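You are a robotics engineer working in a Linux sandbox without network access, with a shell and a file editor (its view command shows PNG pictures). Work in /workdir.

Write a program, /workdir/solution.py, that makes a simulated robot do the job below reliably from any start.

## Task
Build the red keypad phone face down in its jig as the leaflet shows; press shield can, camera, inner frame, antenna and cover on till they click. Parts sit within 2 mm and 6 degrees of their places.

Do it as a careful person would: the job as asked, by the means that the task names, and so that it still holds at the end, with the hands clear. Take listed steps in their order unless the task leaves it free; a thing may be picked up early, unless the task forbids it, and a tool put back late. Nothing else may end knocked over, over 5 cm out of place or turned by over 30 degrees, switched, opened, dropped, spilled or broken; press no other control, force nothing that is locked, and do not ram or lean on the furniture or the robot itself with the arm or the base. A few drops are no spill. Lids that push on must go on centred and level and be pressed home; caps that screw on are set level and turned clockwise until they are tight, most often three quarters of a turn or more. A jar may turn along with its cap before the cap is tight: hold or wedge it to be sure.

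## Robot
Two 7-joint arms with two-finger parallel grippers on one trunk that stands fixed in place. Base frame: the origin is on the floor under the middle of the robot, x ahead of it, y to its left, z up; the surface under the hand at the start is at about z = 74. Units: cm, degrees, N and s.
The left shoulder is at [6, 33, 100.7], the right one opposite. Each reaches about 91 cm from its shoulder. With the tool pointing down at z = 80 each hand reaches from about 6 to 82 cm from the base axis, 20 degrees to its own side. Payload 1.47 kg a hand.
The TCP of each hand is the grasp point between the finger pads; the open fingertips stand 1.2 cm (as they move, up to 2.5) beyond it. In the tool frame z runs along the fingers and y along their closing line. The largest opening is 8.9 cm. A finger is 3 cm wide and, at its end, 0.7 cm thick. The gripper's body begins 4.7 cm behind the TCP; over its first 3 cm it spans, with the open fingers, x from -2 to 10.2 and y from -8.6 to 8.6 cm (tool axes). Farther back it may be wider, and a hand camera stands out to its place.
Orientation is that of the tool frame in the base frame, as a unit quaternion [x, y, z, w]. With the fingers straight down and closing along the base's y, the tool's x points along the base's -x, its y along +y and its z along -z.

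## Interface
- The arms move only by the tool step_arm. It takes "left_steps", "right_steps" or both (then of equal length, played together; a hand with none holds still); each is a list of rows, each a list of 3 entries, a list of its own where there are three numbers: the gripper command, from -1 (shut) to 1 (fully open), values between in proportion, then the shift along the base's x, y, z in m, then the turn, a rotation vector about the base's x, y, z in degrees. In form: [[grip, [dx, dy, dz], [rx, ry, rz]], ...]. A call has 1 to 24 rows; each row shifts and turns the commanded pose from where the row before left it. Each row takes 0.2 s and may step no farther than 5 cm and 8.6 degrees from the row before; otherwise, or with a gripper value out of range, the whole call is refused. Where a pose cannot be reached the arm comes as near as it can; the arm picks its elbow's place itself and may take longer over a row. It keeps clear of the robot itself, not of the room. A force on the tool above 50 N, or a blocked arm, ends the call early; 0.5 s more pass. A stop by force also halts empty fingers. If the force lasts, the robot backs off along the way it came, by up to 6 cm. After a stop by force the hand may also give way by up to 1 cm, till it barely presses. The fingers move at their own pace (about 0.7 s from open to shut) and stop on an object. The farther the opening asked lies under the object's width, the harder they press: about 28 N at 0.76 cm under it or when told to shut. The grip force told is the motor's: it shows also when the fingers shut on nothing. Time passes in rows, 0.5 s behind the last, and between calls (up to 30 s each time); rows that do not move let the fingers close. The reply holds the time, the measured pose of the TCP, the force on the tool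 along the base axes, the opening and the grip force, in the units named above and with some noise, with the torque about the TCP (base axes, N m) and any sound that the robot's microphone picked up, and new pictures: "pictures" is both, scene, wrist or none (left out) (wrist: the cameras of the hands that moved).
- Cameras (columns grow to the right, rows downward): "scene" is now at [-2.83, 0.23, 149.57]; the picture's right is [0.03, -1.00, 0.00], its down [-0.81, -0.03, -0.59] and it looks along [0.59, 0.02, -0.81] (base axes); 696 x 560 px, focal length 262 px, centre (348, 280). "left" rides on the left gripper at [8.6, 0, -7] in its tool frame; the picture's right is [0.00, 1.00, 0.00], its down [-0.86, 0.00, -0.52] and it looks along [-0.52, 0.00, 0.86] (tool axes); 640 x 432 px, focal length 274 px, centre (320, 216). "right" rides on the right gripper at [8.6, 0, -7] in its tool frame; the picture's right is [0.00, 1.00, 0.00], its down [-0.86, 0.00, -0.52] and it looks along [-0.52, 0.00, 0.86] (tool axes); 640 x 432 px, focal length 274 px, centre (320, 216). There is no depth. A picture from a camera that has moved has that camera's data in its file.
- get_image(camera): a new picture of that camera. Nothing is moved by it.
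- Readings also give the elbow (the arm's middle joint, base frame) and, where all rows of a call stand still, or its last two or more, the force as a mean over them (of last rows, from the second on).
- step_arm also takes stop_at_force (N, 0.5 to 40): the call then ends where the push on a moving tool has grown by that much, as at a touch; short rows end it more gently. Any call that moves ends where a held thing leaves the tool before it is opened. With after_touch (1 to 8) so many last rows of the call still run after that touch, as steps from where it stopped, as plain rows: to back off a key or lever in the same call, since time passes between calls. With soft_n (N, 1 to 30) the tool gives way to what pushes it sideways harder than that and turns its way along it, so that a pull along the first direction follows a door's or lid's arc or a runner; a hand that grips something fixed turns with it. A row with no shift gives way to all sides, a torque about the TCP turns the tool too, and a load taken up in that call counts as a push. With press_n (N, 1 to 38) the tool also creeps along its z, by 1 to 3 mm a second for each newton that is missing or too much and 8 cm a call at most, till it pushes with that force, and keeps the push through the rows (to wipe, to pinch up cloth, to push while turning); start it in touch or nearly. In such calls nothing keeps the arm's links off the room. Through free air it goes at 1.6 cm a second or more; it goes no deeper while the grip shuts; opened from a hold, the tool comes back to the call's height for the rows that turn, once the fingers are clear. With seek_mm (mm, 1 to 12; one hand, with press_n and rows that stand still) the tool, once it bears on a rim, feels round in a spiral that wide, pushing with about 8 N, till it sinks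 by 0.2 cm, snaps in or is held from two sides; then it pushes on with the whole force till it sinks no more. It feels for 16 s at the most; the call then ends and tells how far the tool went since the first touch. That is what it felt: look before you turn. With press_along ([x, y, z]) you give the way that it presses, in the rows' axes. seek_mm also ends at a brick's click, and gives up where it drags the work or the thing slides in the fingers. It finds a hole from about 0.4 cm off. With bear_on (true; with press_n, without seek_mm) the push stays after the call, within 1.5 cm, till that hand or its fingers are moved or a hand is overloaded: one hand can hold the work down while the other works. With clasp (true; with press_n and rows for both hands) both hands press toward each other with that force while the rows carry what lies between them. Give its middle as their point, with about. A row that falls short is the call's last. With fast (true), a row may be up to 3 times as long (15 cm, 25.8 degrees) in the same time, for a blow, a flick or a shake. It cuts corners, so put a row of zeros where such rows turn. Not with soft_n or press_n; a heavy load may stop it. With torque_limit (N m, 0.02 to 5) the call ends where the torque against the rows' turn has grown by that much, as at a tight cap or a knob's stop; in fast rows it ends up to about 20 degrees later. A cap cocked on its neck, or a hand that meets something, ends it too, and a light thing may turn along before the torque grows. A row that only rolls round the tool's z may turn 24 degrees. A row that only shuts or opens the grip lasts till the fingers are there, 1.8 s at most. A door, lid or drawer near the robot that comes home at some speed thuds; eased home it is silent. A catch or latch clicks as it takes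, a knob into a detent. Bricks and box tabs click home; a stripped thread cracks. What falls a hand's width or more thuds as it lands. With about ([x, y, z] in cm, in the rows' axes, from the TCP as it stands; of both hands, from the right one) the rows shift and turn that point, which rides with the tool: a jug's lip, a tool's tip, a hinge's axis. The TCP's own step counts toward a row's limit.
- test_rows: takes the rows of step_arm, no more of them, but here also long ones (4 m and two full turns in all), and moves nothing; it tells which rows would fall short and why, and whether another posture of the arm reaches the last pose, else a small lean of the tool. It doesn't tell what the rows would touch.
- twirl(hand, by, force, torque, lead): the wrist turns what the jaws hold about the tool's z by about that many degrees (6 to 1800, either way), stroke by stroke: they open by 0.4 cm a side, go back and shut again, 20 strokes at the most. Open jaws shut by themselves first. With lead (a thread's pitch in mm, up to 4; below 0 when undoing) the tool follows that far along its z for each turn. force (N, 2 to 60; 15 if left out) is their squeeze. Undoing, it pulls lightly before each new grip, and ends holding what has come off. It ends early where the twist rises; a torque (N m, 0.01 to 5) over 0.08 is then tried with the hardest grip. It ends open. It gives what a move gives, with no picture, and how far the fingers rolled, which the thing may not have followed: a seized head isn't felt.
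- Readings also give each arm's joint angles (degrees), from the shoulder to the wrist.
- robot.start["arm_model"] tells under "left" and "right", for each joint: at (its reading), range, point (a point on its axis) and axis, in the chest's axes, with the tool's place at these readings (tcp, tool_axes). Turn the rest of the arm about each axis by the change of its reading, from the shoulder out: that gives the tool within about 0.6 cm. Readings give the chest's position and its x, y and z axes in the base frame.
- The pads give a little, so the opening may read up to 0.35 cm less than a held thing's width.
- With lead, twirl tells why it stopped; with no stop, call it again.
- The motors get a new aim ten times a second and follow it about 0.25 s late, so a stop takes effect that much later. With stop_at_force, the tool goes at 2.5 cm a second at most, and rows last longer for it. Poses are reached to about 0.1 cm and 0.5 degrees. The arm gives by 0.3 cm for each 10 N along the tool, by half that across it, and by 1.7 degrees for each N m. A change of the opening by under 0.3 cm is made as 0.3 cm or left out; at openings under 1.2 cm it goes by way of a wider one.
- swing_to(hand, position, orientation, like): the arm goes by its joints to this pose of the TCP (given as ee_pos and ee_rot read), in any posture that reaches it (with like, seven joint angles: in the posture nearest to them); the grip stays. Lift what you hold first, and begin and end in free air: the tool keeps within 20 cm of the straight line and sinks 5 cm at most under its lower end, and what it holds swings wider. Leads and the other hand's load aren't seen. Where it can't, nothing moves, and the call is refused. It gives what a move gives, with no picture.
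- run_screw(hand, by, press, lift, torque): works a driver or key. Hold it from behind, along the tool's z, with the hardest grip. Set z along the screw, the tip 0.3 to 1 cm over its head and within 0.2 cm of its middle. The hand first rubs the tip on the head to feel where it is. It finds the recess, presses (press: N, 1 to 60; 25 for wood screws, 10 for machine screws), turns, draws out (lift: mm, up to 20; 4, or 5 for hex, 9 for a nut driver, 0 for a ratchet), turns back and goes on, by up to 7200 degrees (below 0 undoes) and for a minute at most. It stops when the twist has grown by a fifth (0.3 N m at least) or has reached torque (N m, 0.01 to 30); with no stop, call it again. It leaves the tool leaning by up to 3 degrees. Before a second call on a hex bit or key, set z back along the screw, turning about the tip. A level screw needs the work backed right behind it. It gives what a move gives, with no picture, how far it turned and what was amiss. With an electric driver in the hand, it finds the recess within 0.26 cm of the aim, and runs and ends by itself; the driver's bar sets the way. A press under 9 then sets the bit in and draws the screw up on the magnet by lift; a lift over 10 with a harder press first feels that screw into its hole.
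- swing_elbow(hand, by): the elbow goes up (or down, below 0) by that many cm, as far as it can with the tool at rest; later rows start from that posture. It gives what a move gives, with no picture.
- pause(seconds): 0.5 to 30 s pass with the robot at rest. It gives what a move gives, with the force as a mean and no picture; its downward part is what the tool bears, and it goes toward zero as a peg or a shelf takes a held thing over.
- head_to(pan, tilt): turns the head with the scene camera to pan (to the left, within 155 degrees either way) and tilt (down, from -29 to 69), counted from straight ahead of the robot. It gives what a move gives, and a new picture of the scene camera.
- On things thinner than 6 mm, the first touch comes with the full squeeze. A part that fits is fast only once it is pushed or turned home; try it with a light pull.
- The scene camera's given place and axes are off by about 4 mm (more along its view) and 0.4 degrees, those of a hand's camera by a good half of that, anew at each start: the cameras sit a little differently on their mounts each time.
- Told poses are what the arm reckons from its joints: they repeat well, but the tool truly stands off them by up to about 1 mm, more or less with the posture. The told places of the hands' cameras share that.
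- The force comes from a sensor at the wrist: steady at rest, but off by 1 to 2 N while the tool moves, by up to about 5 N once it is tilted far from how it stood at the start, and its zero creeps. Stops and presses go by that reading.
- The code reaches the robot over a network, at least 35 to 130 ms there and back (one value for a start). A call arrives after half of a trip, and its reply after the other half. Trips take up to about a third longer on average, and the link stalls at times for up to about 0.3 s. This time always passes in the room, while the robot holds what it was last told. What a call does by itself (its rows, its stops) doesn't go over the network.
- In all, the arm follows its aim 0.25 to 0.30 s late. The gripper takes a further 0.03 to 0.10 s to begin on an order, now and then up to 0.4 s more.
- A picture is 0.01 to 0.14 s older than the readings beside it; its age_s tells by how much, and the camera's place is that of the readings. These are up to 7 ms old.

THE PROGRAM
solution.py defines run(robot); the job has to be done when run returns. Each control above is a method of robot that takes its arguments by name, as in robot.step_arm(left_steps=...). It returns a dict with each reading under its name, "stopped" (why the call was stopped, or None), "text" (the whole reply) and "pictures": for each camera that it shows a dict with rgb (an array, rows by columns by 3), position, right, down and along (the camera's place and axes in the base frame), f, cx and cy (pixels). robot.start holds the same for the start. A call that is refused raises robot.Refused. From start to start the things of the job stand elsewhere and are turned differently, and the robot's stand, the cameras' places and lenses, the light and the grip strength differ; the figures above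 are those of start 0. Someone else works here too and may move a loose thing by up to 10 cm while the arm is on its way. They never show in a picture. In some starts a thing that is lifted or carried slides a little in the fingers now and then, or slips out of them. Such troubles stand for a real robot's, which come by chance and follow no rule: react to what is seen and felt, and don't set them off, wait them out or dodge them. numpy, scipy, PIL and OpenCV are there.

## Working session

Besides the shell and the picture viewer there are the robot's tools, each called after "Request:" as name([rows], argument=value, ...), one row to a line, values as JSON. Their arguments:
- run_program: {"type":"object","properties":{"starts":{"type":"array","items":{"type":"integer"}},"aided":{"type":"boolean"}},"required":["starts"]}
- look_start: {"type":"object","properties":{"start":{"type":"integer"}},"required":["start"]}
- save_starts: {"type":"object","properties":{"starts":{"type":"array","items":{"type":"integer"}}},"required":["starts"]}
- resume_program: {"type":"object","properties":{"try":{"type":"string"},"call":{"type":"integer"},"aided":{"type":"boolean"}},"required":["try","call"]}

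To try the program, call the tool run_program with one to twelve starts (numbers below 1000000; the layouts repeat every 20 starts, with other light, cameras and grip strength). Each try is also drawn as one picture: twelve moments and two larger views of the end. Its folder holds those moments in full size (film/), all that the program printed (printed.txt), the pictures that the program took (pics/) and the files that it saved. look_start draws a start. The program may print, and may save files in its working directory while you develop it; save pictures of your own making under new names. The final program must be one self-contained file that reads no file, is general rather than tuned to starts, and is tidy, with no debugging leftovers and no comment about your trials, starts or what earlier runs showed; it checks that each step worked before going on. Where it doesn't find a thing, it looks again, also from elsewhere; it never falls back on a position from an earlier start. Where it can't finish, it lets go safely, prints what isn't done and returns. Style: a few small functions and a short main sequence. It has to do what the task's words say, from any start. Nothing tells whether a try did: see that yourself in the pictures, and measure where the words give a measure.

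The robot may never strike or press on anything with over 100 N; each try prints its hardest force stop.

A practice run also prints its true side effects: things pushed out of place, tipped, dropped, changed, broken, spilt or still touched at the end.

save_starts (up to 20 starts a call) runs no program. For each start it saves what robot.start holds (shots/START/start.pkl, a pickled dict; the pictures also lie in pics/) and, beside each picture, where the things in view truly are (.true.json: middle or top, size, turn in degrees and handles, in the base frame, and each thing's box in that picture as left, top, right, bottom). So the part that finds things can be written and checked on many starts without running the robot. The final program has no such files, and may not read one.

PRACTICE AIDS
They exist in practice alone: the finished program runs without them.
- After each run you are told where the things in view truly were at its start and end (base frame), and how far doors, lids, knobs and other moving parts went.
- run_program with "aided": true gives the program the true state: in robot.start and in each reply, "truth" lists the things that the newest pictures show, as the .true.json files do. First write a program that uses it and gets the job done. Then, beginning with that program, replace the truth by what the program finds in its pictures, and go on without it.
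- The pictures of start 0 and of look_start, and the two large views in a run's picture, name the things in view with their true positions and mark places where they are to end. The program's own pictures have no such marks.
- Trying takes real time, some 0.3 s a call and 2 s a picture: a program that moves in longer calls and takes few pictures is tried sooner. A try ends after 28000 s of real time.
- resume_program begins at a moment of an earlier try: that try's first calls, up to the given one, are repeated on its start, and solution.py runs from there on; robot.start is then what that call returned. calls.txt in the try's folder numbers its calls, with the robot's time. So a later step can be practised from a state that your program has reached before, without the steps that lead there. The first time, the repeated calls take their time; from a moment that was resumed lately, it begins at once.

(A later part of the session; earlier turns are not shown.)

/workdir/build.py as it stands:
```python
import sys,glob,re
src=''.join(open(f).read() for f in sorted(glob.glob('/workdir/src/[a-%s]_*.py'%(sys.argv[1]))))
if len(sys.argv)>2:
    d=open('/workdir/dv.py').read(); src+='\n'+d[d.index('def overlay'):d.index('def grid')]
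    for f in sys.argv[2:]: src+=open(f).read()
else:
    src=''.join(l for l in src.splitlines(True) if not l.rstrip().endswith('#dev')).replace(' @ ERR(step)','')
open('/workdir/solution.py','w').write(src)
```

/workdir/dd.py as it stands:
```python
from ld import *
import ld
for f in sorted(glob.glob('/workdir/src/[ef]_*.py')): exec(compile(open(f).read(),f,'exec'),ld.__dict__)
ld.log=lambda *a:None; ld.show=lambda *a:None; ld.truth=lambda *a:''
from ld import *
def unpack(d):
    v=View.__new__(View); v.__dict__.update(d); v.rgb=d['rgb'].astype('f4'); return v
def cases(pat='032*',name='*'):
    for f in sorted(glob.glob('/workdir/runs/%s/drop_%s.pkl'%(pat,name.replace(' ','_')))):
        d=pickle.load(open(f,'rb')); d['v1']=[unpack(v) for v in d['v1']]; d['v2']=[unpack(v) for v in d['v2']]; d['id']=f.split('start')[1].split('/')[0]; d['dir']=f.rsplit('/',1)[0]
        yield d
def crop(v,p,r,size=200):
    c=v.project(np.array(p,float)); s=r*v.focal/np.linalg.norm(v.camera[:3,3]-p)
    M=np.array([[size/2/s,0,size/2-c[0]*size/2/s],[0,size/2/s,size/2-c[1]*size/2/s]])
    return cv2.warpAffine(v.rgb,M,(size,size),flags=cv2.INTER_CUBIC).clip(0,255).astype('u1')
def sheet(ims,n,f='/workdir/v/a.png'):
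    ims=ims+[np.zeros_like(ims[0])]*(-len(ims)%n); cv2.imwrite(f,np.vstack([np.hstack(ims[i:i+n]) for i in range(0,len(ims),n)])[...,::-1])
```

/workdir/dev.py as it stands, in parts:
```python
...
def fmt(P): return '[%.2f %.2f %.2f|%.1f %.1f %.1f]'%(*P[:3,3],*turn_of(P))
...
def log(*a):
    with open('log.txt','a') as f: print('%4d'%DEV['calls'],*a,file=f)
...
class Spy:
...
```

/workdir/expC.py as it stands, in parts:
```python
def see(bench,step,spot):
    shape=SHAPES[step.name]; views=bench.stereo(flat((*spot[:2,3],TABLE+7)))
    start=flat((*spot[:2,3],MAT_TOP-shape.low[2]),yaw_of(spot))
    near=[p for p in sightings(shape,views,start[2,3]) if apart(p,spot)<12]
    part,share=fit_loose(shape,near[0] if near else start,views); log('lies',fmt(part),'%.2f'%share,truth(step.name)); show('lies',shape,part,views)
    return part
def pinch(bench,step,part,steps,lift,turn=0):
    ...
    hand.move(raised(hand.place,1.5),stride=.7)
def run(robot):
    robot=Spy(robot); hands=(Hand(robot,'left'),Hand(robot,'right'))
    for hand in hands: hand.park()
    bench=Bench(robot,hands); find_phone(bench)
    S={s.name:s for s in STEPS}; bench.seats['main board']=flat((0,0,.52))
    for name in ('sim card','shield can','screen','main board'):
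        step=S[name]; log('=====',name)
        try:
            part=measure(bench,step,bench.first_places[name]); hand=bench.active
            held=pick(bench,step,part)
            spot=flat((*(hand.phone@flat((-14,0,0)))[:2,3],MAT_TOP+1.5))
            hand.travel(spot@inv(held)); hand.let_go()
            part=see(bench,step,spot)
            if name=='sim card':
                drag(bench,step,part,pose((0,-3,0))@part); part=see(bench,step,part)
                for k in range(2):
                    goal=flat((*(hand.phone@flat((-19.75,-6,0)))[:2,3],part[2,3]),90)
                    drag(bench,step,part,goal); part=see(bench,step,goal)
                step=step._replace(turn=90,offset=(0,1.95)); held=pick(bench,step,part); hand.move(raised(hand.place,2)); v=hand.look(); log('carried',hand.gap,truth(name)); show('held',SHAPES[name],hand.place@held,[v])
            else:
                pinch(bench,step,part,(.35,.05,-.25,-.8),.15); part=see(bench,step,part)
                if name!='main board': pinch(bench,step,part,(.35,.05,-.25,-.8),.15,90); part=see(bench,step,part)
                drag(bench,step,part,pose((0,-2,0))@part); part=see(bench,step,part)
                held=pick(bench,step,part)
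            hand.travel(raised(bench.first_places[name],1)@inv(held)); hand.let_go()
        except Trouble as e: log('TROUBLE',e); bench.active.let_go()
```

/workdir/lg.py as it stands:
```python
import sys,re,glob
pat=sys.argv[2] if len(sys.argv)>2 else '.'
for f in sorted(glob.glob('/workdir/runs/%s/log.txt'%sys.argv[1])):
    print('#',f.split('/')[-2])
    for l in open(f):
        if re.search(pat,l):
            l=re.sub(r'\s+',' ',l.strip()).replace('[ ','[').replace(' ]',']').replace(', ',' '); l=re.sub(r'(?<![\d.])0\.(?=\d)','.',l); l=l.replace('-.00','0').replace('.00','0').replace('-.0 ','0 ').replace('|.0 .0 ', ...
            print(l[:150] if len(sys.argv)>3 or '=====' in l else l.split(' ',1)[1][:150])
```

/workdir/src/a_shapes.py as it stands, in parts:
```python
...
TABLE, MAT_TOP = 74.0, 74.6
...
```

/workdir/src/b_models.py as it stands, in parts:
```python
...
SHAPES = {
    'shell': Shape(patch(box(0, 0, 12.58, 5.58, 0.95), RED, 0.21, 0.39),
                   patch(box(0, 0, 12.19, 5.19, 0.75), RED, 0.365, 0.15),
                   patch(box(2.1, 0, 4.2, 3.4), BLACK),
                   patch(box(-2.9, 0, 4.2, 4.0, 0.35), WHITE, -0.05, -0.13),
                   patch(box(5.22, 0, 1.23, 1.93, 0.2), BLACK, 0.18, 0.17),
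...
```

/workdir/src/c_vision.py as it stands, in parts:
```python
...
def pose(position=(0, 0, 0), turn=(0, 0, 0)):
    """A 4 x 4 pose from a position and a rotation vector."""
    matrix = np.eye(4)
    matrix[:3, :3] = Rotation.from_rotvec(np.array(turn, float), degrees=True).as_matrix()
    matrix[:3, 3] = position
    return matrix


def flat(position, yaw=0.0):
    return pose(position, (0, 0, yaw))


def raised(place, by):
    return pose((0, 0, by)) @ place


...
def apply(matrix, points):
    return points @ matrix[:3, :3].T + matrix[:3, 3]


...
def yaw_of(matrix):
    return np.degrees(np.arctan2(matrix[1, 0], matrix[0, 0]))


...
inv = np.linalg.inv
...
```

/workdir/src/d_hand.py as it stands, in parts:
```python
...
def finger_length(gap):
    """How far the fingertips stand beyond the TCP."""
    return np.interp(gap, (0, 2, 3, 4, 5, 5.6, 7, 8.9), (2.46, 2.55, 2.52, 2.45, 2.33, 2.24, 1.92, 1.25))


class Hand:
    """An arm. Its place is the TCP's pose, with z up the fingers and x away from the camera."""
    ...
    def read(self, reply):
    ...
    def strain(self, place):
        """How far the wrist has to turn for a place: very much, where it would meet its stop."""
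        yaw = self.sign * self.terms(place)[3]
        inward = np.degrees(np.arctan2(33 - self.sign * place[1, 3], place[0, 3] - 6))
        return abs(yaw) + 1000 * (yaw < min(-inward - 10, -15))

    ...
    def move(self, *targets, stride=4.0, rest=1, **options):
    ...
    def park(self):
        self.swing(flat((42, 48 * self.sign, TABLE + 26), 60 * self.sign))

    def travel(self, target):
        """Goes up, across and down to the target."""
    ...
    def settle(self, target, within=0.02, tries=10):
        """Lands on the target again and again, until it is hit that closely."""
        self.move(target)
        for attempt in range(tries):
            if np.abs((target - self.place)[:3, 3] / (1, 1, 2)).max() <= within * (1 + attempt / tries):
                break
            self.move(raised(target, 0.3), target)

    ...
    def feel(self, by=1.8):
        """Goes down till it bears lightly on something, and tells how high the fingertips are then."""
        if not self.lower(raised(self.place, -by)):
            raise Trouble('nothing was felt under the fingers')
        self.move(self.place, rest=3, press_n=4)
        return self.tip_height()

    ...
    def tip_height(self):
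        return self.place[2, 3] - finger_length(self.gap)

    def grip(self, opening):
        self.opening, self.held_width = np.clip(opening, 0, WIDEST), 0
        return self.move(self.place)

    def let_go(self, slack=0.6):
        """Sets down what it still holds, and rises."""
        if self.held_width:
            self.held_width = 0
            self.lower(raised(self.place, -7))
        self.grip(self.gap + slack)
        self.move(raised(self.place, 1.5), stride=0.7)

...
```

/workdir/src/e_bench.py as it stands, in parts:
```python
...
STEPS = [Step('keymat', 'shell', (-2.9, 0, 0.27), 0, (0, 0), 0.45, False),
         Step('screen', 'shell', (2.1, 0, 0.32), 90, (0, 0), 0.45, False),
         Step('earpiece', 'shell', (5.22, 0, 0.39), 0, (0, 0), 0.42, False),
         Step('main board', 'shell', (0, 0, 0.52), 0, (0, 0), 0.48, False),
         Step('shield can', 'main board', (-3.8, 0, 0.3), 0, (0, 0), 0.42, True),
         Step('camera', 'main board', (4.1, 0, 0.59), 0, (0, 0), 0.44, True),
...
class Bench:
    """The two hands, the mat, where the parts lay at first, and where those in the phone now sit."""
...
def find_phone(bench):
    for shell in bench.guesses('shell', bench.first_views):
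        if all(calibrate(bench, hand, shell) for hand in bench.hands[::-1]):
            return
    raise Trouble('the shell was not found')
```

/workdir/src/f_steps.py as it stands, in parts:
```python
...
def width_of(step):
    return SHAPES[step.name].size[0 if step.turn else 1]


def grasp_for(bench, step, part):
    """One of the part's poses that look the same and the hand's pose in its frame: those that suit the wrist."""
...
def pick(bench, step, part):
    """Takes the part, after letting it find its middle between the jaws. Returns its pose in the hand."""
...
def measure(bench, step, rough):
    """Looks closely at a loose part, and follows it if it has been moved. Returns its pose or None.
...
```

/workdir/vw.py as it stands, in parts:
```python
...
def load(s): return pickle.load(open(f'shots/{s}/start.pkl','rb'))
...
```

Request:
run_program(starts=[0], aided=true)

```text
start 0: the program ran to its end; ended at 531 s after 328 calls; force stops 0; side effects: none; picture: runs/033_start0/film.png
truly, at the start (base frame, cm): gold earpiece middle [52.0, -24.5, 75.5], turned -90.0 degrees; small screen middle [41.0, 12.5, 75.5], turned -90.0 degrees; white keymat middle [43.0, -16.5, 75.5], turned -90.0 degrees; green main board middle [54.5, 12.5, 75.5], turned -90.0 degrees; blue vibration motor middle [59.0, -24.5, 75.6], turned -90.0 degrees; yellow sim card middle [44.5, -25.0, 75.3], turned -90.0 degrees; round loudspeaker middle [52.0, -16.5, 75.5], turned -90.0 degrees; white battery pack middle [41.0, 4.0, 75.5], turned -90.0 degrees; shield can middle [59.0, -16.5, 75.2], turned -90.0 degrees; square camera middle [66.5, -22.1, 74.8], turned 137.0 degrees; grey inner frame middle [54.5, 4.0, 75.0], turned -90.0 degrees; orange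 antenna middle [59.0, -32.0, 75.5], turned -90.0 degrees; red battery cover middle [49.9, 25.2, 75.4], turned 81.0 degrees; blue job board middle [50.0, -6.0, 75.9], turned -90.0 degrees; red face shell middle [54.0, -6.0, 75.9], turned -90.0 degrees
truly, at the end (base frame, cm): gold earpiece middle [52.0, -24.5, 75.5], turned -90.0 degrees; small screen middle [41.1, 12.4, 75.5], turned -90.0 degrees; white keymat middle [43.0, -16.5, 75.5], turned -90.0 degrees; green main board middle [54.6, 12.4, 75.5], turned -90.0 degrees; blue vibration motor middle [59.0, -24.5, 75.6], turned -90.0 degrees; yellow sim card middle [39.5, -5.7, 74.6], turned -61.0 degrees; white battery pack middle [41.0, 4.0, 75.5], turned -90.0 degrees; shield can middle [40.1, -7.3, 74.8], turned -90.0 degrees; square camera middle [66.6, -22.1, 74.8], turned 138.0 degrees; grey inner frame middle [54.5, 4.0, 75.0], turned -90.0 degrees; orange antenna middle [59.0, -32.0, 75.5], turned -90.0 degrees; red battery cover middle [49.9, 25.2, 75.4], turned 81.0 degrees; red face shell middle [54.0, -6.0, 75.9], turned -90.0 degrees; blue job board middle [50.0, -6.0, 75.9], turned -90.0 degrees; keypad phone leaflet middle [79.3, -5.4, 87.3], turned -91.0 degrees; white usb lead middle [58.7, 55.3, 74.2]
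```

```bash
cd /workdir && python lg.py '033*' . 1 | grep -v ' cal '
```

```text
# 033_start0
45 ===== sim card
51 found right [44.44 -24.94 75.44|.2] 10 T[44.5 -25.0 75.3] y0 t0 [75.3 75.4]
59 gap 2.5 2.5
68 lies [39.99 -5.96 74.69|.3] 10 T[40.0 -6.0 74.6] y0 t0 [74.6 74.7]
72 DRAG felt 74.64 tip 74.53 [39.99 -8.96 74.69|.3] [400 -8.71 74.53|.1 -.1 .5] [-.6 3.8 4.5]
77 lies [40.02 -5.92 74.72|-.0] 10 T[40.1 -5.9 74.6] y0 t0 [74.6 74.7]
81 DRAG felt 74.64 tip 74.55 [34.23 -11.93 74.72|90.0] [34.36 -11.76 74.55|-.4 -.5 90.3] [1.0 3.3 4.0]
86 lies [39.69 -5.79 74.72|19.7] 10 T[39.7 -5.8 74.6] y19 t0 [74.6 74.7]
90 DRAG felt 74.63 tip 74.56 [34.23 -11.93 74.72|90.0] [34.33 -11.78 74.56|.1 -.5 90.6] [1.6 2.0 2.9]
95 lies [39.43 -5.77 74.73|29.7] 10 T[39.5 -5.7 74.6] y29 t0 [74.6 74.7]
97 TOUCHED [-.01 .04 .30|-.1 -.1 .0]
104 gap .7 1.5
104 TROUBLE the fingers missed it
106 ===== shield can
110 found right [58.99 -16.38 75.36|.1] .86 T[59.0 -16.5 75.2] y0 t0 [75.1 75.4]
118 gap 3.01 3.0
127 lies [39.97 -5.83 74.91|-.1] .90 T[40.0 -5.9 74.8] y0 t2 [74.6 75.0]
134 STOPPED stopped in row 2 (right hand): the held thing left the tool; the commanded pose is now the measured one
135 PINCH shield can 0 tip 74.57 74.66 F .1 | .36/74.64/0/0 .07/74.61/0/0 -.15/74.86/1/0 -.82/74.88/4/1
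137 lifted gap -.82 None T[40.0 -6.2 74.8] y-1 t2 [74.6 75.0]
144 lies [39.92 -6.25 74.92|1.3] .88 T[40.0 -6.3 74.8] y2 t2 [74.6 75.0]
153 PINCH shield can 90 tip 74.66 74.78 F -.1 | .33/74.77/-0/0 .04/74.78/0/0 -.28/74.86/2/0 -.95/74.94/4/0
155 lifted gap -.95 None T[40.1 -6.3 74.8] y0 t2 [74.6 75.0]
162 lies [40.07 -6.27 74.90|.6] .90 T[40.1 -6.3 74.8] y1 t2 [74.6 75.0]
166 DRAG felt 74.93 tip 74.85 [40.07 -8.27 74.90|.6] [40.11 -8.21 74.85|-.1 .2 .2] [.3 1.1 2.6]
171 lies [40.16 -6.84 74.91|.0] .90 T[40.2 -6.9 74.8] y1 t2 [74.6 75.0]
173 TOUCHED [0 .03 .09|.3 0 -.2]
180 gap 2.18 3.0
180 TROUBLE the fingers missed it
182 ===== screen
186 found right [40.95 12.55 75.58|.1] .99 T[41.0 12.5 75.5] y0 t0 [75.3 75.6]
194 gap 4.61 4.6
203 lies [40.12 -5.87 75.29|.3] .86 T[40.1 -5.9 75.2] y0 t2 [74.9 75.4]
213 PINCH screen 0 tip 74.55 74.73 F .0 | .26/74.67/0/0 .01/74.64/0/0 .01/74.65/0/17 .01/74.66/0/28
215 lifted gap .01 None T[40.2 -5.9 77.6] y0 t2 [77.3 77.9]
222 lies [40.26 -5.85 75.25|.4] .88 T[40.3 -5.9 75.2] y0 t2 [74.9 75.4]
230 PINCH screen 90 tip 74.87 74.99 F .1 | .36/74.95/0/0 .07/74.92/0/0 .01/74.93/0/18 .01/74.93/-0/27
232 lifted gap .01 None T[40.3 -5.9 77.6] y0 t2 [77.3 77.9]
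239 lies [40.31 -5.83 75.30|.2] .90 T[40.3 -5.9 75.2] y0 t2 [74.9 75.4]
243 DRAG felt 75.28 tip 75.22 [40.31 -7.83 75.30|.2] [40.32 -7.89 75.22|.2 .1 -.0] [.0 -1.5 3.6]
248 lies [40.39 -7.70 75.22|.1] .93 T[40.4 -7.7 75.1] y0 t2 [74.8 75.4]
257 gap 4.61 4.6
262 ===== main board
268 found left [54.46 12.46 75.34|.2 0 -.2] .95 T[54.5 12.5 75.5] y0 t0 [75.3 75.7]
276 gap 4.99 5.0
285 lies [39.91 -6.02 75.05|1.9 .7 -.3] .95 T[40.0 -6.0 75.2] y0 t2 [74.8 75.5]
293 PINCH main board 0 tip 74.47 74.61 F .4 | .38/74.57/0/0 .09/74.52/0/0 -.01/74.51/0/18 -.01/74.51/0/27
295 lifted gap -.01 None T[40.0 -6.0 77.7] y-1 t1 [77.3 78.0]
302 lies [39.97 -6.07 75.02|1.5 1.3 -.6] .96 T[40.0 -6.1 75.2] y0 t2 [74.8 75.6]
306 DRAG felt 74.99 tip 75.06 [39.97 -8.07 75.02|1.5 1.3 -.6] [39.97 -8.11 75.06|1.1 .8 -.5] [1.4 .7 5.3]
311 lies [39.96 -7.50 74.99|1.8 .6 -.9] .95 T[40.0 -7.5 75.1] y-1 t2 [74.8 75.5]
323 gap 4.99 5.0
```

```bash
cd /workdir && python - <<'EOF'
import cv2,glob,numpy as np
fs=sorted(glob.glob('runs/033_start0/pics/*_right.png')); 
sel=[f for f in fs if int(f.split('/')[-1][:3]) in (137,155,215,232)]
print(sel or [f.split('/')[-1] for f in fs])
if not sel: sel=fs[-12:-8]
ims=[cv2.resize(cv2.imread(f)[130:290,220:420],None,fx=3.2,fy=3.2,interpolation=cv2.INTER_CUBIC) for f in sel[:4]]
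cv2.imwrite('v/a.png',np.vstack([np.hstack(ims[:2]),np.hstack(ims[2:4])]))
EOF
```

```text
['runs/033_start0/pics/155_right.png']Traceback (most recent call last):
  File "<stdin>", line 7, in <module>
    return _nx.concatenate(arrs, 1, dtype=dtype, casting=casting)
           ~~~~~~~~~~~~~~~^^^^^^^^^^^^^^^^^^^^^^^^^^^^^^^^^^^^^^^
ValueError: need at least one array to concatenate
```

View /workdir/v/a.png

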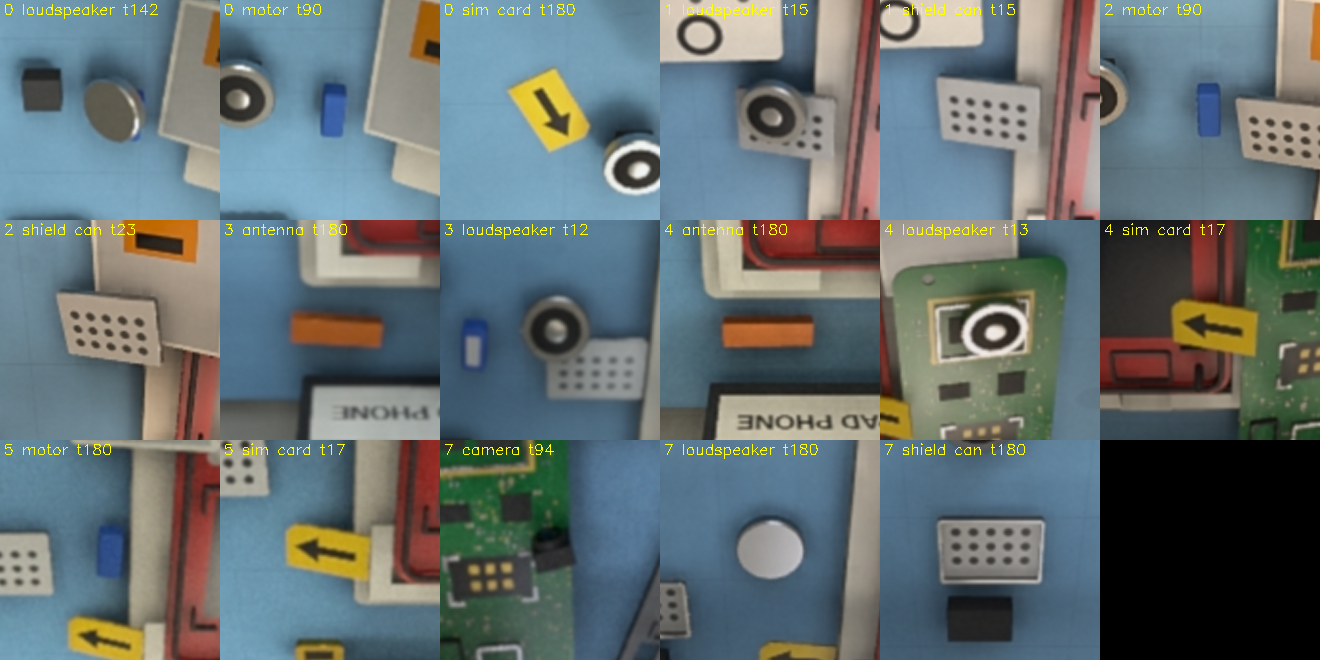

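```bash
cd /workdir && python - <<'EOF'
import cv2,glob,numpy as np
fs=sorted(glob.glob('runs/033_start0/pics/*_right.png')); print([f.split('/')[-1][:3] for f in fs])
im=cv2.imread('runs/033_start0/pics/155_right.png')
cv2.imwrite('v/a.png',np.hstack([im,cv2.resize(im[150:258,250:390],None,fx=4,fy=4,interpolation=cv2.INTER_CUBIC)]))
EOF
```

```text
['000', '016', '018', '021', '023', '026', '028', '031', '063', '065', '084', '086', '094', '097', '106', '108', '117', '119', '134', '136', '153', '155', '166', '172', '174', '186', '192', '194', '202', '204', '218', '221', '237', '239', '252', '258', '260', '270', '276', '278', '285', '287']
```

View /workdir/v/a.png

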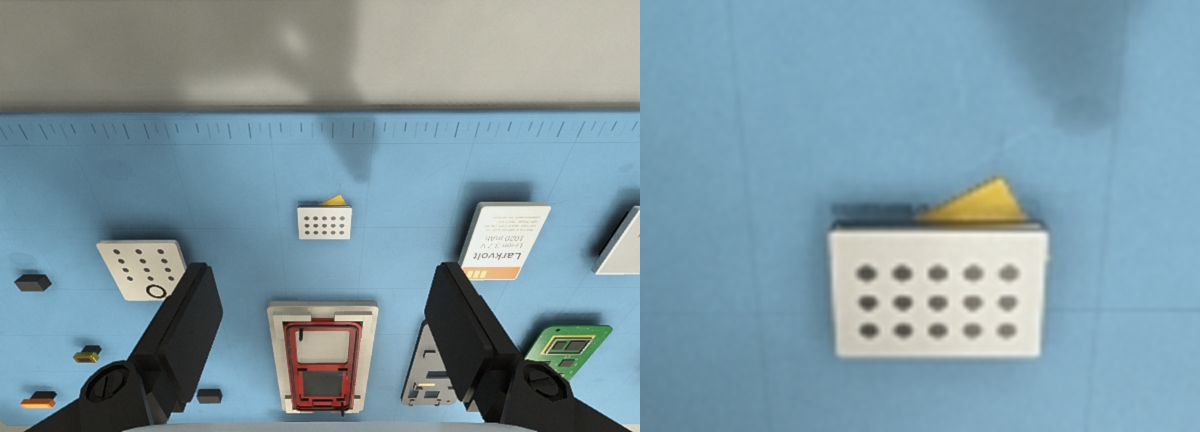

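```bash
cd /workdir && python - <<'EOF'
import cv2,glob,numpy as np
im=cv2.imread('runs/033_start0/pics/155_right.png').astype('f4')
g=lambda x:(np.clip(x/90,0,1)**.7*255).astype('u1')
a=cv2.resize(g(im[250:350,415:515]),None,fx=5,fy=5,interpolation=cv2.INTER_CUBIC)
import json
best=None
for n in ('166','252','063','084'):
    print(n,json.load(open('runs/033_start0/pics/%s_right.json'%n))['position'])
im=cv2.imread('runs/033_start0/pics/166_right.png').astype('f4')
b=cv2.resize(g(im[190:290,270:370]),None,fx=5,fy=5,interpolation=cv2.INTER_CUBIC)
cv2.imwrite('v/a.png',np.hstack([a,b]))
EOF
```

```text
166 [31.47, -5.81, 86.74]
252 [40.04, 2.71, 86.41]
063 [40.69, -29.65, 87.0]
084 [35.97, -10.87, 87.9]
```

View /workdir/v/a.png

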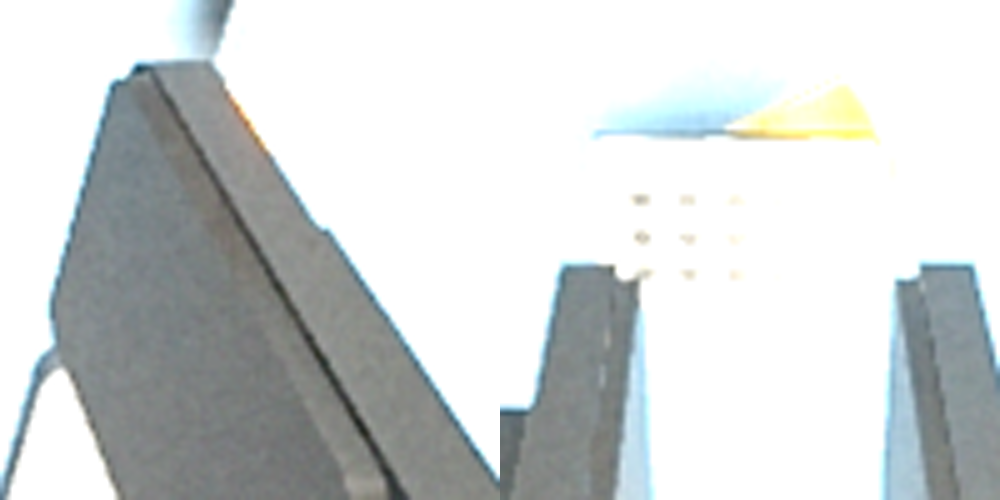

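```bash
cd /workdir && python - <<'EOF'
s=open('expC.py').read()
s=s[:s.index('def run(robot)')]
s+='''
def depths(bench,step,part):
    hand=bench.active; width=width_of(step); part,grasp=grasp_for(bench,step,part)
    hand.opening=0; hand.travel(raised(part,finger_length(0)+1)); top=hand.feel(); hand.move(raised(hand.place,1.5))
    log('top %.2f seen %.2f'%(top,part[2,3]))
    for d in (.32,.27,.22,.17,.12):
        hand.opening=width+.7; g=flat((*(part@grasp)[:2,3],top-d+finger_length(width)),yaw_of(part@grasp))
        hand.move(raised(g,1.2)); hand.settle(g,tries=3); s=''
        for o in (.35,.05,-.25,-.8):
            r=hand.grip(width+o); s+=' %.2f/%.2f/%.0f/%.0f'%(hand.gap-width,top-hand.tip_height(),r[hand.side+'_force'][2],r[hand.side+'_finger_force'])
        log('DEPTH',d,s); ok=hand.gap>width-.1; hand.grip(width+.7)
        if not ok: break
    hand.move(raised(hand.place,1.5))
def wiggle(bench,step,part,way,per,angle,force=4):
    hand=bench.active; hand.opening=0
    grasp=min((flat((0,0,finger_length(0)),f) for f in (0,90,180,270)),key=lambda g:hand.strain(part@g@flat((0,0,0),-20*hand.sign)))
    hand.travel(raised(part@grasp,.8)); h=hand.feel(); n=int(np.linalg.norm(way)/per/2)*2; p=hand.place
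    rows=[[-1,list(np.array(way)/n/100),[0,0,angle*(1 if (k//2)%2 else -1)*(-hand.sign)]] for k in range(n)]
    for i in range(0,n,24): r=hand.read(hand.robot.step_arm(**{hand.side+'_steps':rows[i:i+24]},press_n=force))
    log('WIGGLE',way,per,angle,force,'tip %.2f'%hand.tip_height(),fmt(hand.place@inv(grasp)))
    hand.move(raised(hand.place,1.5),stride=.7)
def push(bench,step,part,by,stride,force):
    hand=bench.active; hand.opening=0; shape=SHAPES[step.name]; s=np.sign(by)
    g=flat((*apply(part,np.array([0,-s*(shape.size[1]/2+1.2),0]))[:2],MAT_TOP+finger_length(0)),(yaw_of(part)+90)%180-90)
    hand.travel(raised(g,.8)); h=hand.feel()
    if not force: hand.move(raised(hand.place,.2))
    r=hand.move(pose(part[:3,1]*(by+.5*s))@hand.place,stride=stride,**(dict(press_n=force) if force else {})); log('PUSH',by,stride,force,'felt %.2f tip %.2f'%(h,hand.tip_height()),r[hand.side+'_force'])
    hand.move(raised(hand.place,1.5),stride=.7)
def run(robot):
    robot=Spy(robot); hands=(Hand(robot,'left'),Hand(robot,'right'))
    for hand in hands: hand.park()
    bench=Bench(robot,hands); find_phone(bench)
    S={s.name:s for s in STEPS}; bench.seats['main board']=flat((0,0,.52))
    which={54:('sim card',),59:('shield can',),49:('keymat','screen','main board')}[round(hands[0].phone[0,3])]
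    for name in which:
        step=S[name]; log('=====',name)
        try:
            part=measure(bench,step,bench.first_places[name]); hand=bench.active
            if name in('shield can','keymat','screen'):
                depths(bench,step,part); part=measure(bench,step,part)
                if name=='keymat': continue
            held=pick(bench,step,part)
            spot=flat((*(hand.phone@flat((-12,1.5,0)))[:2,3],MAT_TOP+1.5))
            if name=='main board': spot=flat((*(hand.phone@flat((-14,3,0)))[:2,3],MAT_TOP+1.5))
            hand.travel(spot@inv(held)); hand.let_go()
            part=see(bench,step,spot)
            if name in ('sim card','shield can'):
                for a in (((0,-2,0),.25,12),((0,2,0),.1,12),((0,-2,0),.25,23),((0,2,0),.25,12,1.5)):
                    wiggle(bench,step,part,*a); part=see(bench,step,part)
                for a in ((-2,.2,2),(2,.5,2),(-2,.2,0)):
                    push(bench,step,part,*a); part=see(bench,step,part)
            if name!='sim card':
                pinch(bench,step,part,(.35,.05,-.25,-.8),.08); part=see(bench,step,part)
                if name!='main board': pinch(bench,step,part,(.35,.05,-.25,-.8),.08,90); part=see(bench,step,part)
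                held=pick(bench,step,part)
                hand.travel(raised(bench.first_places[name],1)@inv(held)); hand.let_go()
        except Trouble as e: log('TROUBLE',e); bench.active.let_go()
'''
open('expD.py','w').write(s)
EOF
python build.py g dev.py expD.py; for s in 8 9 10 11 12 13 14 15 16 18 19; do python - <<EOF
import json,glob
f=sorted(glob.glob('/workdir/shots/$s/**/*scene*.true.json',recursive=True))
t=json.load(open(f[0])) if f else []
t=t if isinstance(t,list) else t.get('things',t)
print($s,[(x['name'][-6:],x['centre'][:2]) for x in t if x['name'] in('red face shell','square camera','red battery cover')])
EOF
done
```

```text
8 [(' cover', [54.0, 21.0]), (' shell', [49.0, -6.0])]
9 [('camera', [52.7, -33.5]), (' cover', [32.2, 16.9]), (' shell', [44.0, -11.0])]
10 [('camera', [30.3, -26.4]), (' cover', [35.1, 21.2]), (' shell', [44.0, -6.0])]
11 [(' cover', [51.4, 32.5]), (' shell', [44.0, -1.0])]
12 [('camera', [31.3, -28.1]), (' cover', [39.1, 24.9]), (' shell', [44.0, -6.0])]
13 [('camera', [60.4, -26.1]), (' cover', [46.8, 28.8]), (' shell', [49.0, -1.0])]
14 [(' cover', [46.9, 22.1]), (' shell', [44.0, -6.0])]
15 [('camera', [68.8, -17.2]), (' cover', [57.2, 23.7]), (' shell', [59.0, -6.0])]
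16 [('camera', [57.3, -21.4]), (' cover', [40.7, 38.0]), (' shell', [44.0, 9.0])]
18 [('camera', [39.7, -15.6]), (' cover', [41.8, 30.1]), (' shell', [44.0, -1.0])]
19 [('camera', [51.0, -23.6]), (' cover', [33.3, 25.8]), (' shell', [49.0, -1.0])]
```

Request:
run_program(starts=[0,15,13], aided=true)

```text
start 0: the program crashed; ended at 134 s after 75 calls; force stops 0; side effects: kp sim is still touched; picture: runs/034_start0/film.png
truly, at the start (base frame, cm): gold earpiece middle [52.0, -24.5, 75.5], turned -90.0 degrees; small screen middle [41.0, 12.5, 75.5], turned -90.0 degrees; white keymat middle [43.0, -16.5, 75.5], turned -90.0 degrees; green main board middle [54.5, 12.5, 75.5], turned -90.0 degrees; blue vibration motor middle [59.0, -24.5, 75.6], turned -90.0 degrees; yellow sim card middle [44.5, -25.0, 75.3], turned -90.0 degrees; round loudspeaker middle [52.0, -16.5, 75.5], turned -90.0 degrees; white battery pack middle [41.0, 4.0, 75.5], turned -90.0 degrees; shield can middle [59.0, -16.5, 75.2], turned -90.0 degrees; square camera middle [66.5, -22.1, 74.8], turned 137.0 degrees; grey inner frame middle [54.5, 4.0, 75.0], turned -90.0 degrees; orange antenna middle [59.0, -32.0, 75.5], turned -90.0 degrees; red battery cover middle [49.9, 25.2, 75.4], turned 81.0 degrees; blue job board middle [50.0, -6.0, 75.9], turned -90.0 degrees; red face shell middle [54.0, -6.0, 75.9], turned -90.0 degrees
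truly, at the end (base frame, cm): gold earpiece middle [52.0, -24.5, 75.5], turned -90.0 degrees; small screen middle [41.0, 12.5, 75.5], turned -90.0 degrees; white keymat middle [43.0, -16.5, 75.5], turned -90.0 degrees; green main board middle [54.5, 12.5, 75.5], turned -90.0 degrees; yellow sim card middle [42.2, -4.5, 74.6], turned -90.0 degrees; round loudspeaker middle [52.0, -16.5, 75.5], turned -90.0 degrees; white battery pack middle [41.0, 4.0, 75.5], turned -90.0 degrees; grey inner frame middle [54.5, 4.0, 75.0], turned -90.0 degrees; red battery cover middle [49.9, 25.2, 75.4], turned 81.0 degrees; blue job board middle [50.0, -6.0, 75.9], turned -90.0 degrees; red face shell middle [54.0, -6.0, 75.9], turned -90.0 degrees; white usb lead middle [58.7, 55.3, 74.2]; white wide usb plug middle [56.6, 64.8, 74.4], turned 0.0 degrees; keypad phone leaflet middle [79.3, -5.4, 87.3], turned -91.0 degrees
Traceback (most recent call last):
  File "solution.py", line 1140, in run
    wiggle(bench,step,part,*a); part=see(bench,step,part)
    ~~~~~~^^^^^^^^^^^^^^^^^^^^
  File "solution.py", line 1110, in wiggle
    for i in range(0,n,24): r=hand.read(hand.robot.step_arm(**{hand.side+'_steps':rows[i:i+24]},press_n=force))
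                                        ~~~~~~~~~~~~~~~~~~~^^^^^^^^^^^^^^^^^^^^^^^^^^^^^^^^^^^^^^^^^^^^^^^^^^^
  File "solution.py", line 1063, in call
    r=getattr(self.robot,name)(**k); DEV['calls']+=1
Refused: row 1 steps farther than a row can; nothing moved

start 15: the program crashed; ended at 192 s after 122 calls; force stops 0; side effects: kp shield is still touched; picture: runs/034_start15/film.png
truly, at the start (base frame, cm): gold earpiece middle [57.0, -24.5, 75.5], turned -90.0 degrees; small screen middle [46.0, 12.5, 75.5], turned -90.0 degrees; white keymat middle [48.0, -16.5, 75.5], turned -90.0 degrees; green main board middle [59.5, 12.5, 75.5], turned -90.0 degrees; blue vibration motor middle [64.0, -24.5, 75.6], turned -90.0 degrees; yellow sim card middle [49.5, -25.0, 75.3], turned -90.0 degrees; round loudspeaker middle [57.0, -16.5, 75.5], turned -90.0 degrees; white battery pack middle [46.0, 4.0, 75.5], turned -90.0 degrees; shield can middle [64.0, -16.5, 75.2], turned -90.0 degrees; square camera middle [68.8, -17.2, 75.0], turned -45.0 degrees; grey inner frame middle [59.5, 4.0, 75.0], turned -90.0 degrees; orange antenna middle [64.0, -32.0, 75.5], turned -90.0 degrees; red battery cover middle [57.2, 23.7, 75.4], turned 71.0 degrees; blue job board middle [55.0, -6.0, 75.9], turned -90.0 degrees; red face shell middle [59.0, -6.0, 75.9], turned -90.0 degrees
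truly, at the end (base frame, cm): gold earpiece middle [57.0, -24.5, 75.5], turned -90.0 degrees; small screen middle [46.0, 12.5, 75.5], turned -90.0 degrees; white keymat middle [48.0, -16.5, 75.5], turned -90.0 degrees; green main board middle [59.5, 12.5, 75.5], turned -90.0 degrees; yellow sim card middle [49.5, -25.0, 75.3], turned -90.0 degrees; round loudspeaker middle [57.0, -16.5, 75.5], turned -90.0 degrees; white battery pack middle [46.0, 4.0, 75.5], turned -90.0 degrees; shield can middle [47.0, -4.6, 74.7], turned -90.0 degrees; grey inner frame middle [59.5, 4.0, 75.0], turned -90.0 degrees; red battery cover middle [57.2, 23.7, 75.4], turned 71.0 degrees; blue job board middle [55.0, -6.0, 75.9], turned -90.0 degrees; red face shell middle [59.0, -6.0, 75.9], turned -90.0 degrees; white usb lead middle [63.7, 55.3, 74.2]; white wide usb plug middle [61.6, 64.8, 74.4], turned 0.0 degrees; keypad phone leaflet middle [86.2, -9.9, 87.3], turned -92.0 degrees
Traceback (most recent call last):
  File "solution.py", line 1140, in run
    wiggle(bench,step,part,*a); part=see(bench,step,part)
    ~~~~~~^^^^^^^^^^^^^^^^^^^^
  File "solution.py", line 1110, in wiggle
    for i in range(0,n,24): r=hand.read(hand.robot.step_arm(**{hand.side+'_steps':rows[i:i+24]},press_n=force))
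                                        ~~~~~~~~~~~~~~~~~~~^^^^^^^^^^^^^^^^^^^^^^^^^^^^^^^^^^^^^^^^^^^^^^^^^^^
  File "solution.py", line 1063, in call
    r=getattr(self.robot,name)(**k); DEV['calls']+=1
Refused: row 1 steps farther than a row can; nothing moved

start 13: the program ran to its end; ended at 391 s after 261 calls; force stops 0; side effects: none; picture: runs/034_start13/film.png
truly, at the start (base frame, cm): gold earpiece middle [47.0, -19.5, 75.5], turned -90.0 degrees; small screen middle [36.0, 17.5, 75.5], turned -90.0 degrees; white keymat middle [38.0, -11.5, 75.5], turned -90.0 degrees; green main board middle [49.5, 17.5, 75.5], turned -90.0 degrees; blue vibration motor middle [54.0, -19.5, 75.6], turned -90.0 degrees; yellow sim card middle [39.5, -20.0, 75.3], turned -90.0 degrees; round loudspeaker middle [47.0, -11.5, 75.5], turned -90.0 degrees; white battery pack middle [36.0, 9.0, 75.5], turned -90.0 degrees; shield can middle [54.0, -11.5, 75.2], turned -90.0 degrees; square camera middle [60.4, -26.1, 75.0], turned 168.0 degrees; grey inner frame middle [49.5, 9.0, 75.0], turned -90.0 degrees; orange antenna middle [54.0, -27.0, 75.5], turned -90.0 degrees; red battery cover middle [46.8, 28.8, 75.4], turned 50.0 degrees; blue job board middle [45.0, -1.0, 75.9], turned -90.0 degrees; red face shell middle [49.0, -1.0, 75.9], turned -90.0 degrees
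truly, at the end (base frame, cm): gold earpiece middle [47.0, -19.5, 75.5], turned -90.0 degrees; small screen middle [36.2, 17.4, 75.5], turned -90.0 degrees; white keymat middle [38.1, -11.0, 75.5], turned -87.0 degrees; green main board middle [34.9, 2.1, 74.8], turned -90.0 degrees; yellow sim card middle [39.5, -20.0, 75.3], turned -90.0 degrees; round loudspeaker middle [47.0, -11.5, 75.5], turned -90.0 degrees; white battery pack middle [36.0, 9.0, 75.5], turned -90.0 degrees; shield can middle [54.0, -11.5, 75.2], turned -90.0 degrees; square camera middle [60.4, -26.1, 75.0], turned 168.0 degrees; grey inner frame middle [49.5, 9.0, 75.0], turned -90.0 degrees; orange antenna middle [54.0, -27.0, 75.5], turned -90.0 degrees; red battery cover middle [46.8, 28.8, 75.4], turned 50.0 degrees; blue job board middle [45.0, -1.0, 75.9], turned -90.0 degrees; red face shell middle [49.0, -1.0, 75.9], turned -90.0 degrees; keypad phone leaflet middle [74.5, -6.9, 87.3], turned -87.0 degrees
```

```bash
cd /workdir && python lg.py '034*' . | grep -v '^cal '
```

```text
# 034_start0
45 ===== sim card
found right [44.44 -24.92 75.45|-.1] 10 T[44.5 -25.0 75.3] y0 t0 [75.3 75.4]
gap 2.5 2.5
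lies [42.10 -4.47 74.66|.2] 10 T[42.1 -4.5 74.6] y0 t0 [74.6 74.7]
# 034_start13
45 ===== keymat
found right [37.87 -11.46 75.75|.2] .94 T[38.0 -11.5 75.5] y0 t0 [75.3 75.8]
top 75.67 seen 75.75
DEPTH .32 .32/.26/0/0 .03/.30/0/0 0/.29/0/19 0/.29/0/27
DEPTH .27 .32/.24/0/0 0/.28/0/0 0/.27/0/18 0/.27/0/28
STOPPED stopped in row 2 (right hand): the held thing left the tool; the commanded pose is now the measured one
DEPTH .22 .32/.15/0/0 0/.19/0/0 -.32/.28/0/0 -.80/.35/0/0
found right [37.93 -11.02 75.76|3.5] .94 T[38.1 -11.0 75.5] y3 t0 [75.3 75.8]
87 ===== screen
found left [36.02 17.55 75.61|.1] .95 T[36.0 17.5 75.5] y0 t0 [75.3 75.6]
top 75.58 seen 75.61
DEPTH .32 .39/.27/-0/0 .07/.31/0/0 .01/.32/0/18 .01/.32/0/27
DEPTH .27 .26/.29/0/0 .01/.32/0/0 .01/.31/0/18 .01/.31/0/28
DEPTH .22 .26/.20/0/0 .01/.23/-0/0 .01/.22/0/18 .01/.22/0/28
DEPTH .17 .26/.06/0/0 .01/.08/0/1 -.28/.19/0/0 -.76/.22/1/0
found left [35.84 17.59 75.62|.8] .94 T[35.8 17.5 75.5] y1 t0 [75.3 75.6]
gap 4.61 4.6
lies [37.12 .51 74.90|-.2] .92 T[37.1 .5 74.8] y0 t0 [74.6 74.9]
PINCH screen 0 tip 74.58 74.68 F .2 | .26/74.61/0/0 .01/74.59/0/0 .01/74.60/0/18 .01/74.61/0/28
lifted gap .01 None T[37.1 .5 77.2] y0 t0 [77.0 77.3]
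lies [37.17 .52 74.90|-.3] .94 T[37.1 .5 74.8] y0 t0 [74.6 74.9]
PINCH screen 90 tip 74.60 74.69 F .0 | .33/74.65/0/0 .04/74.62/0/1 .01/74.62/0/18 .01/74.63/0/28
lifted gap .01 None T[37.2 .5 77.2] y0 t0 [77.1 77.4]
lies [37.21 .57 74.92|-.3] .91 T[37.2 .5 74.8] y0 t0 [74.6 74.9]
TOUCHED [-.04 -.02 .02|.2 .0 -.1]
gap 4.61 4.6
212 ===== main board
found left [49.49 17.57 75.42|.1 -.1 .1] .91 T[49.5 17.5 75.5] y0 t0 [75.3 75.7]
gap 4.99 5.0
lies [34.98 2.16 74.70|0 0 .4] .94 T[34.9 2.1 74.8] y0 t0 [74.6 75.0]
PINCH main board 0 tip 74.58 74.68 F .0 | .38/74.62/0/0 .09/74.58/0/0 -.20/74.64/2/0 -.97/74.67/6/2
lifted gap -.68 None T[34.9 2.1 74.8] y0 t0 [74.6 75.0]
lies [34.96 2.16 74.71|.1 0 .5] .94 T[34.9 2.1 74.8] y0 t0 [74.6 75.0]
TOUCHED [.02 .02 .23|-.1 .0 .1]
gap 4.16 5.0
TROUBLE the fingers missed it
# 034_start15
45 ===== shield can
found right [64.09 -16.48 75.33|.1] .75 T[64.0 -16.5 75.2] y0 t0 [75.1 75.4]
top 75.32 seen 75.33
DEPTH .32 .28/.24/0/0 0/.26/0/0 0/.26/1/18 0/.25/0/27
DEPTH .27 .33/.31/0/0 0/.33/0/0 0/.33/0/18 0/.33/0/27
DEPTH .22 .33/.25/0/0 .05/.27/0/0 0/.26/0/18 0/.26/0/27
STOPPED stopped in row 2 (right hand): the held thing left the tool; the commanded pose is now the measured one
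DEPTH .17 .28/.16/0/0 0/.18/1/0 -.23/.28/0/0 -.79/.25/1/0
found right [64.13 -16.84 75.35|.2] .73 T[64.0 -16.8 75.2] y0 t0 [75.1 75.4]
gap 3.0 3.0
lies [47.06 -4.62 74.83|.1] .81 T[47.0 -4.6 74.7] y0 t0 [74.6 74.9]
```

```bash
cd /workdir && python - <<'EOF'
s=open('expD.py').read()
s=s.replace("(((0,-2,0),.25,12),((0,2,0),.1,12),((0,-2,0),.25,23),((0,2,0),.25,12,1.5))","(((0,-2,0),.2,8),((0,2,0),.08,8),((0,-2,0),.12,8,2),((0,2,0),.12,8,8))")
s=s.replace("(1 if (k//2)%2 else -1)","(1 if (k//4)%2 else -1)")
s=s.replace("""                pinch(bench,step,part,(.35,.05,-.25,-.8),.08); part=see(bench,step,part)
                if name!='main board': pinch(bench,step,part,(.35,.05,-.25,-.8),.08,90); part=see(bench,step,part)""","""                for lift in (-.06,0,.08):
                  for turn in (0,90): pinch(bench,step,part,(.35,.05,-.25,-.8),lift,turn); part=see(bench,step,part)""")
s=s.replace("if name in('shield can','keymat','screen'):","if 0:")
open('expD.py','w').write(s)
EOF
python build.py g dev.py expD.py; cat > t16.py <<'EOF'
from dd import *
ims=[]
for d in cases(name='main board'):
    if d['id'] in('3','5'):
        t=d['truth']; c=np.array(t['centre'])
        for v in d['v2']: ims.append(crop(v,c+(3.5,0,0),3.2,320))
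sheet(ims,4)
EOF
python t16.py
```

```text
(no output)
```

Request:
run_program(starts=[0,15], aided=true)

```text
start 0: the program ran to its end; ended at 234 s after 132 calls; force stops 0; side effects: none; picture: runs/035_start0/film.png
truly, at the start (base frame, cm): gold earpiece middle [52.0, -24.5, 75.5], turned -90.0 degrees; small screen middle [41.0, 12.5, 75.5], turned -90.0 degrees; white keymat middle [43.0, -16.5, 75.5], turned -90.0 degrees; green main board middle [54.5, 12.5, 75.5], turned -90.0 degrees; blue vibration motor middle [59.0, -24.5, 75.6], turned -90.0 degrees; yellow sim card middle [44.5, -25.0, 75.3], turned -90.0 degrees; round loudspeaker middle [52.0, -16.5, 75.5], turned -90.0 degrees; white battery pack middle [41.0, 4.0, 75.5], turned -90.0 degrees; shield can middle [59.0, -16.5, 75.2], turned -90.0 degrees; square camera middle [66.5, -22.1, 74.8], turned 137.0 degrees; grey inner frame middle [54.5, 4.0, 75.0], turned -90.0 degrees; orange antenna middle [59.0, -32.0, 75.5], turned -90.0 degrees; red battery cover middle [49.9, 25.2, 75.4], turned 81.0 degrees; blue job board middle [50.0, -6.0, 75.9], turned -90.0 degrees; red face shell middle [54.0, -6.0, 75.9], turned -90.0 degrees
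truly, at the end (base frame, cm): gold earpiece middle [52.0, -24.5, 75.5], turned -90.0 degrees; small screen middle [41.0, 12.5, 75.5], turned -90.0 degrees; white keymat middle [43.0, -16.5, 75.5], turned -90.0 degrees; green main board middle [54.5, 12.5, 75.5], turned -90.0 degrees; yellow sim card middle [42.6, -8.3, 74.6], turned -79.0 degrees; white battery pack middle [41.0, 4.0, 75.5], turned -90.0 degrees; shield can middle [59.0, -16.5, 75.2], turned -90.0 degrees; square camera middle [66.6, -22.1, 74.8], turned 138.0 degrees; grey inner frame middle [54.5, 4.0, 75.0], turned -90.0 degrees; orange antenna middle [59.0, -32.0, 75.5], turned -90.0 degrees; red battery cover middle [49.9, 25.2, 75.4], turned 81.0 degrees; blue job board middle [50.0, -6.0, 75.9], turned -90.0 degrees; red face shell middle [54.0, -6.0, 75.9], turned -90.0 degrees; white usb lead middle [58.7, 55.3, 74.2]; white wide usb plug middle [56.6, 64.8, 74.4], turned 0.0 degrees; keypad phone leaflet middle [79.3, -5.4, 87.3], turned -91.0 degrees

start 15: the program ran to its end; ended at 429 s after 258 calls; force stops 0; side effects: none; picture: runs/035_start15/film.png
truly, at the start (base frame, cm): gold earpiece middle [57.0, -24.5, 75.5], turned -90.0 degrees; small screen middle [46.0, 12.5, 75.5], turned -90.0 degrees; white keymat middle [48.0, -16.5, 75.5], turned -90.0 degrees; green main board middle [59.5, 12.5, 75.5], turned -90.0 degrees; blue vibration motor middle [64.0, -24.5, 75.6], turned -90.0 degrees; yellow sim card middle [49.5, -25.0, 75.3], turned -90.0 degrees; round loudspeaker middle [57.0, -16.5, 75.5], turned -90.0 degrees; white battery pack middle [46.0, 4.0, 75.5], turned -90.0 degrees; shield can middle [64.0, -16.5, 75.2], turned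 -90.0 degrees; square camera middle [68.8, -17.2, 75.0], turned -45.0 degrees; grey inner frame middle [59.5, 4.0, 75.0], turned -90.0 degrees; orange antenna middle [64.0, -32.0, 75.5], turned -90.0 degrees; red battery cover middle [57.2, 23.7, 75.4], turned 71.0 degrees; blue job board middle [55.0, -6.0, 75.9], turned -90.0 degrees; red face shell middle [59.0, -6.0, 75.9], turned -90.0 degrees
truly, at the end (base frame, cm): gold earpiece middle [57.0, -24.5, 75.5], turned -90.0 degrees; small screen middle [46.0, 12.5, 75.5], turned -90.0 degrees; white keymat middle [48.0, -16.5, 75.5], turned -90.0 degrees; green main board middle [59.5, 12.5, 75.5], turned -90.0 degrees; blue vibration motor middle [64.0, -24.5, 75.6], turned -90.0 degrees; yellow sim card middle [49.5, -25.0, 75.3], turned -90.0 degrees; round loudspeaker middle [57.0, -16.5, 75.5], turned -90.0 degrees; white battery pack middle [46.0, 4.0, 75.5], turned -90.0 degrees; shield can middle [47.4, -6.2, 74.7], turned -87.0 degrees; grey inner frame middle [59.5, 4.0, 75.0], turned -90.0 degrees; orange antenna middle [64.0, -32.0, 75.5], turned -90.0 degrees; red battery cover middle [57.2, 23.7, 75.4], turned 71.0 degrees; blue job board middle [55.0, -6.0, 75.9], turned -90.0 degrees; red face shell middle [59.0, -6.0, 75.9], turned -90.0 degrees; white usb lead middle [63.7, 55.3, 74.2]; white wide usb plug middle [61.6, 64.8, 74.4], turned 0.0 degrees
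```

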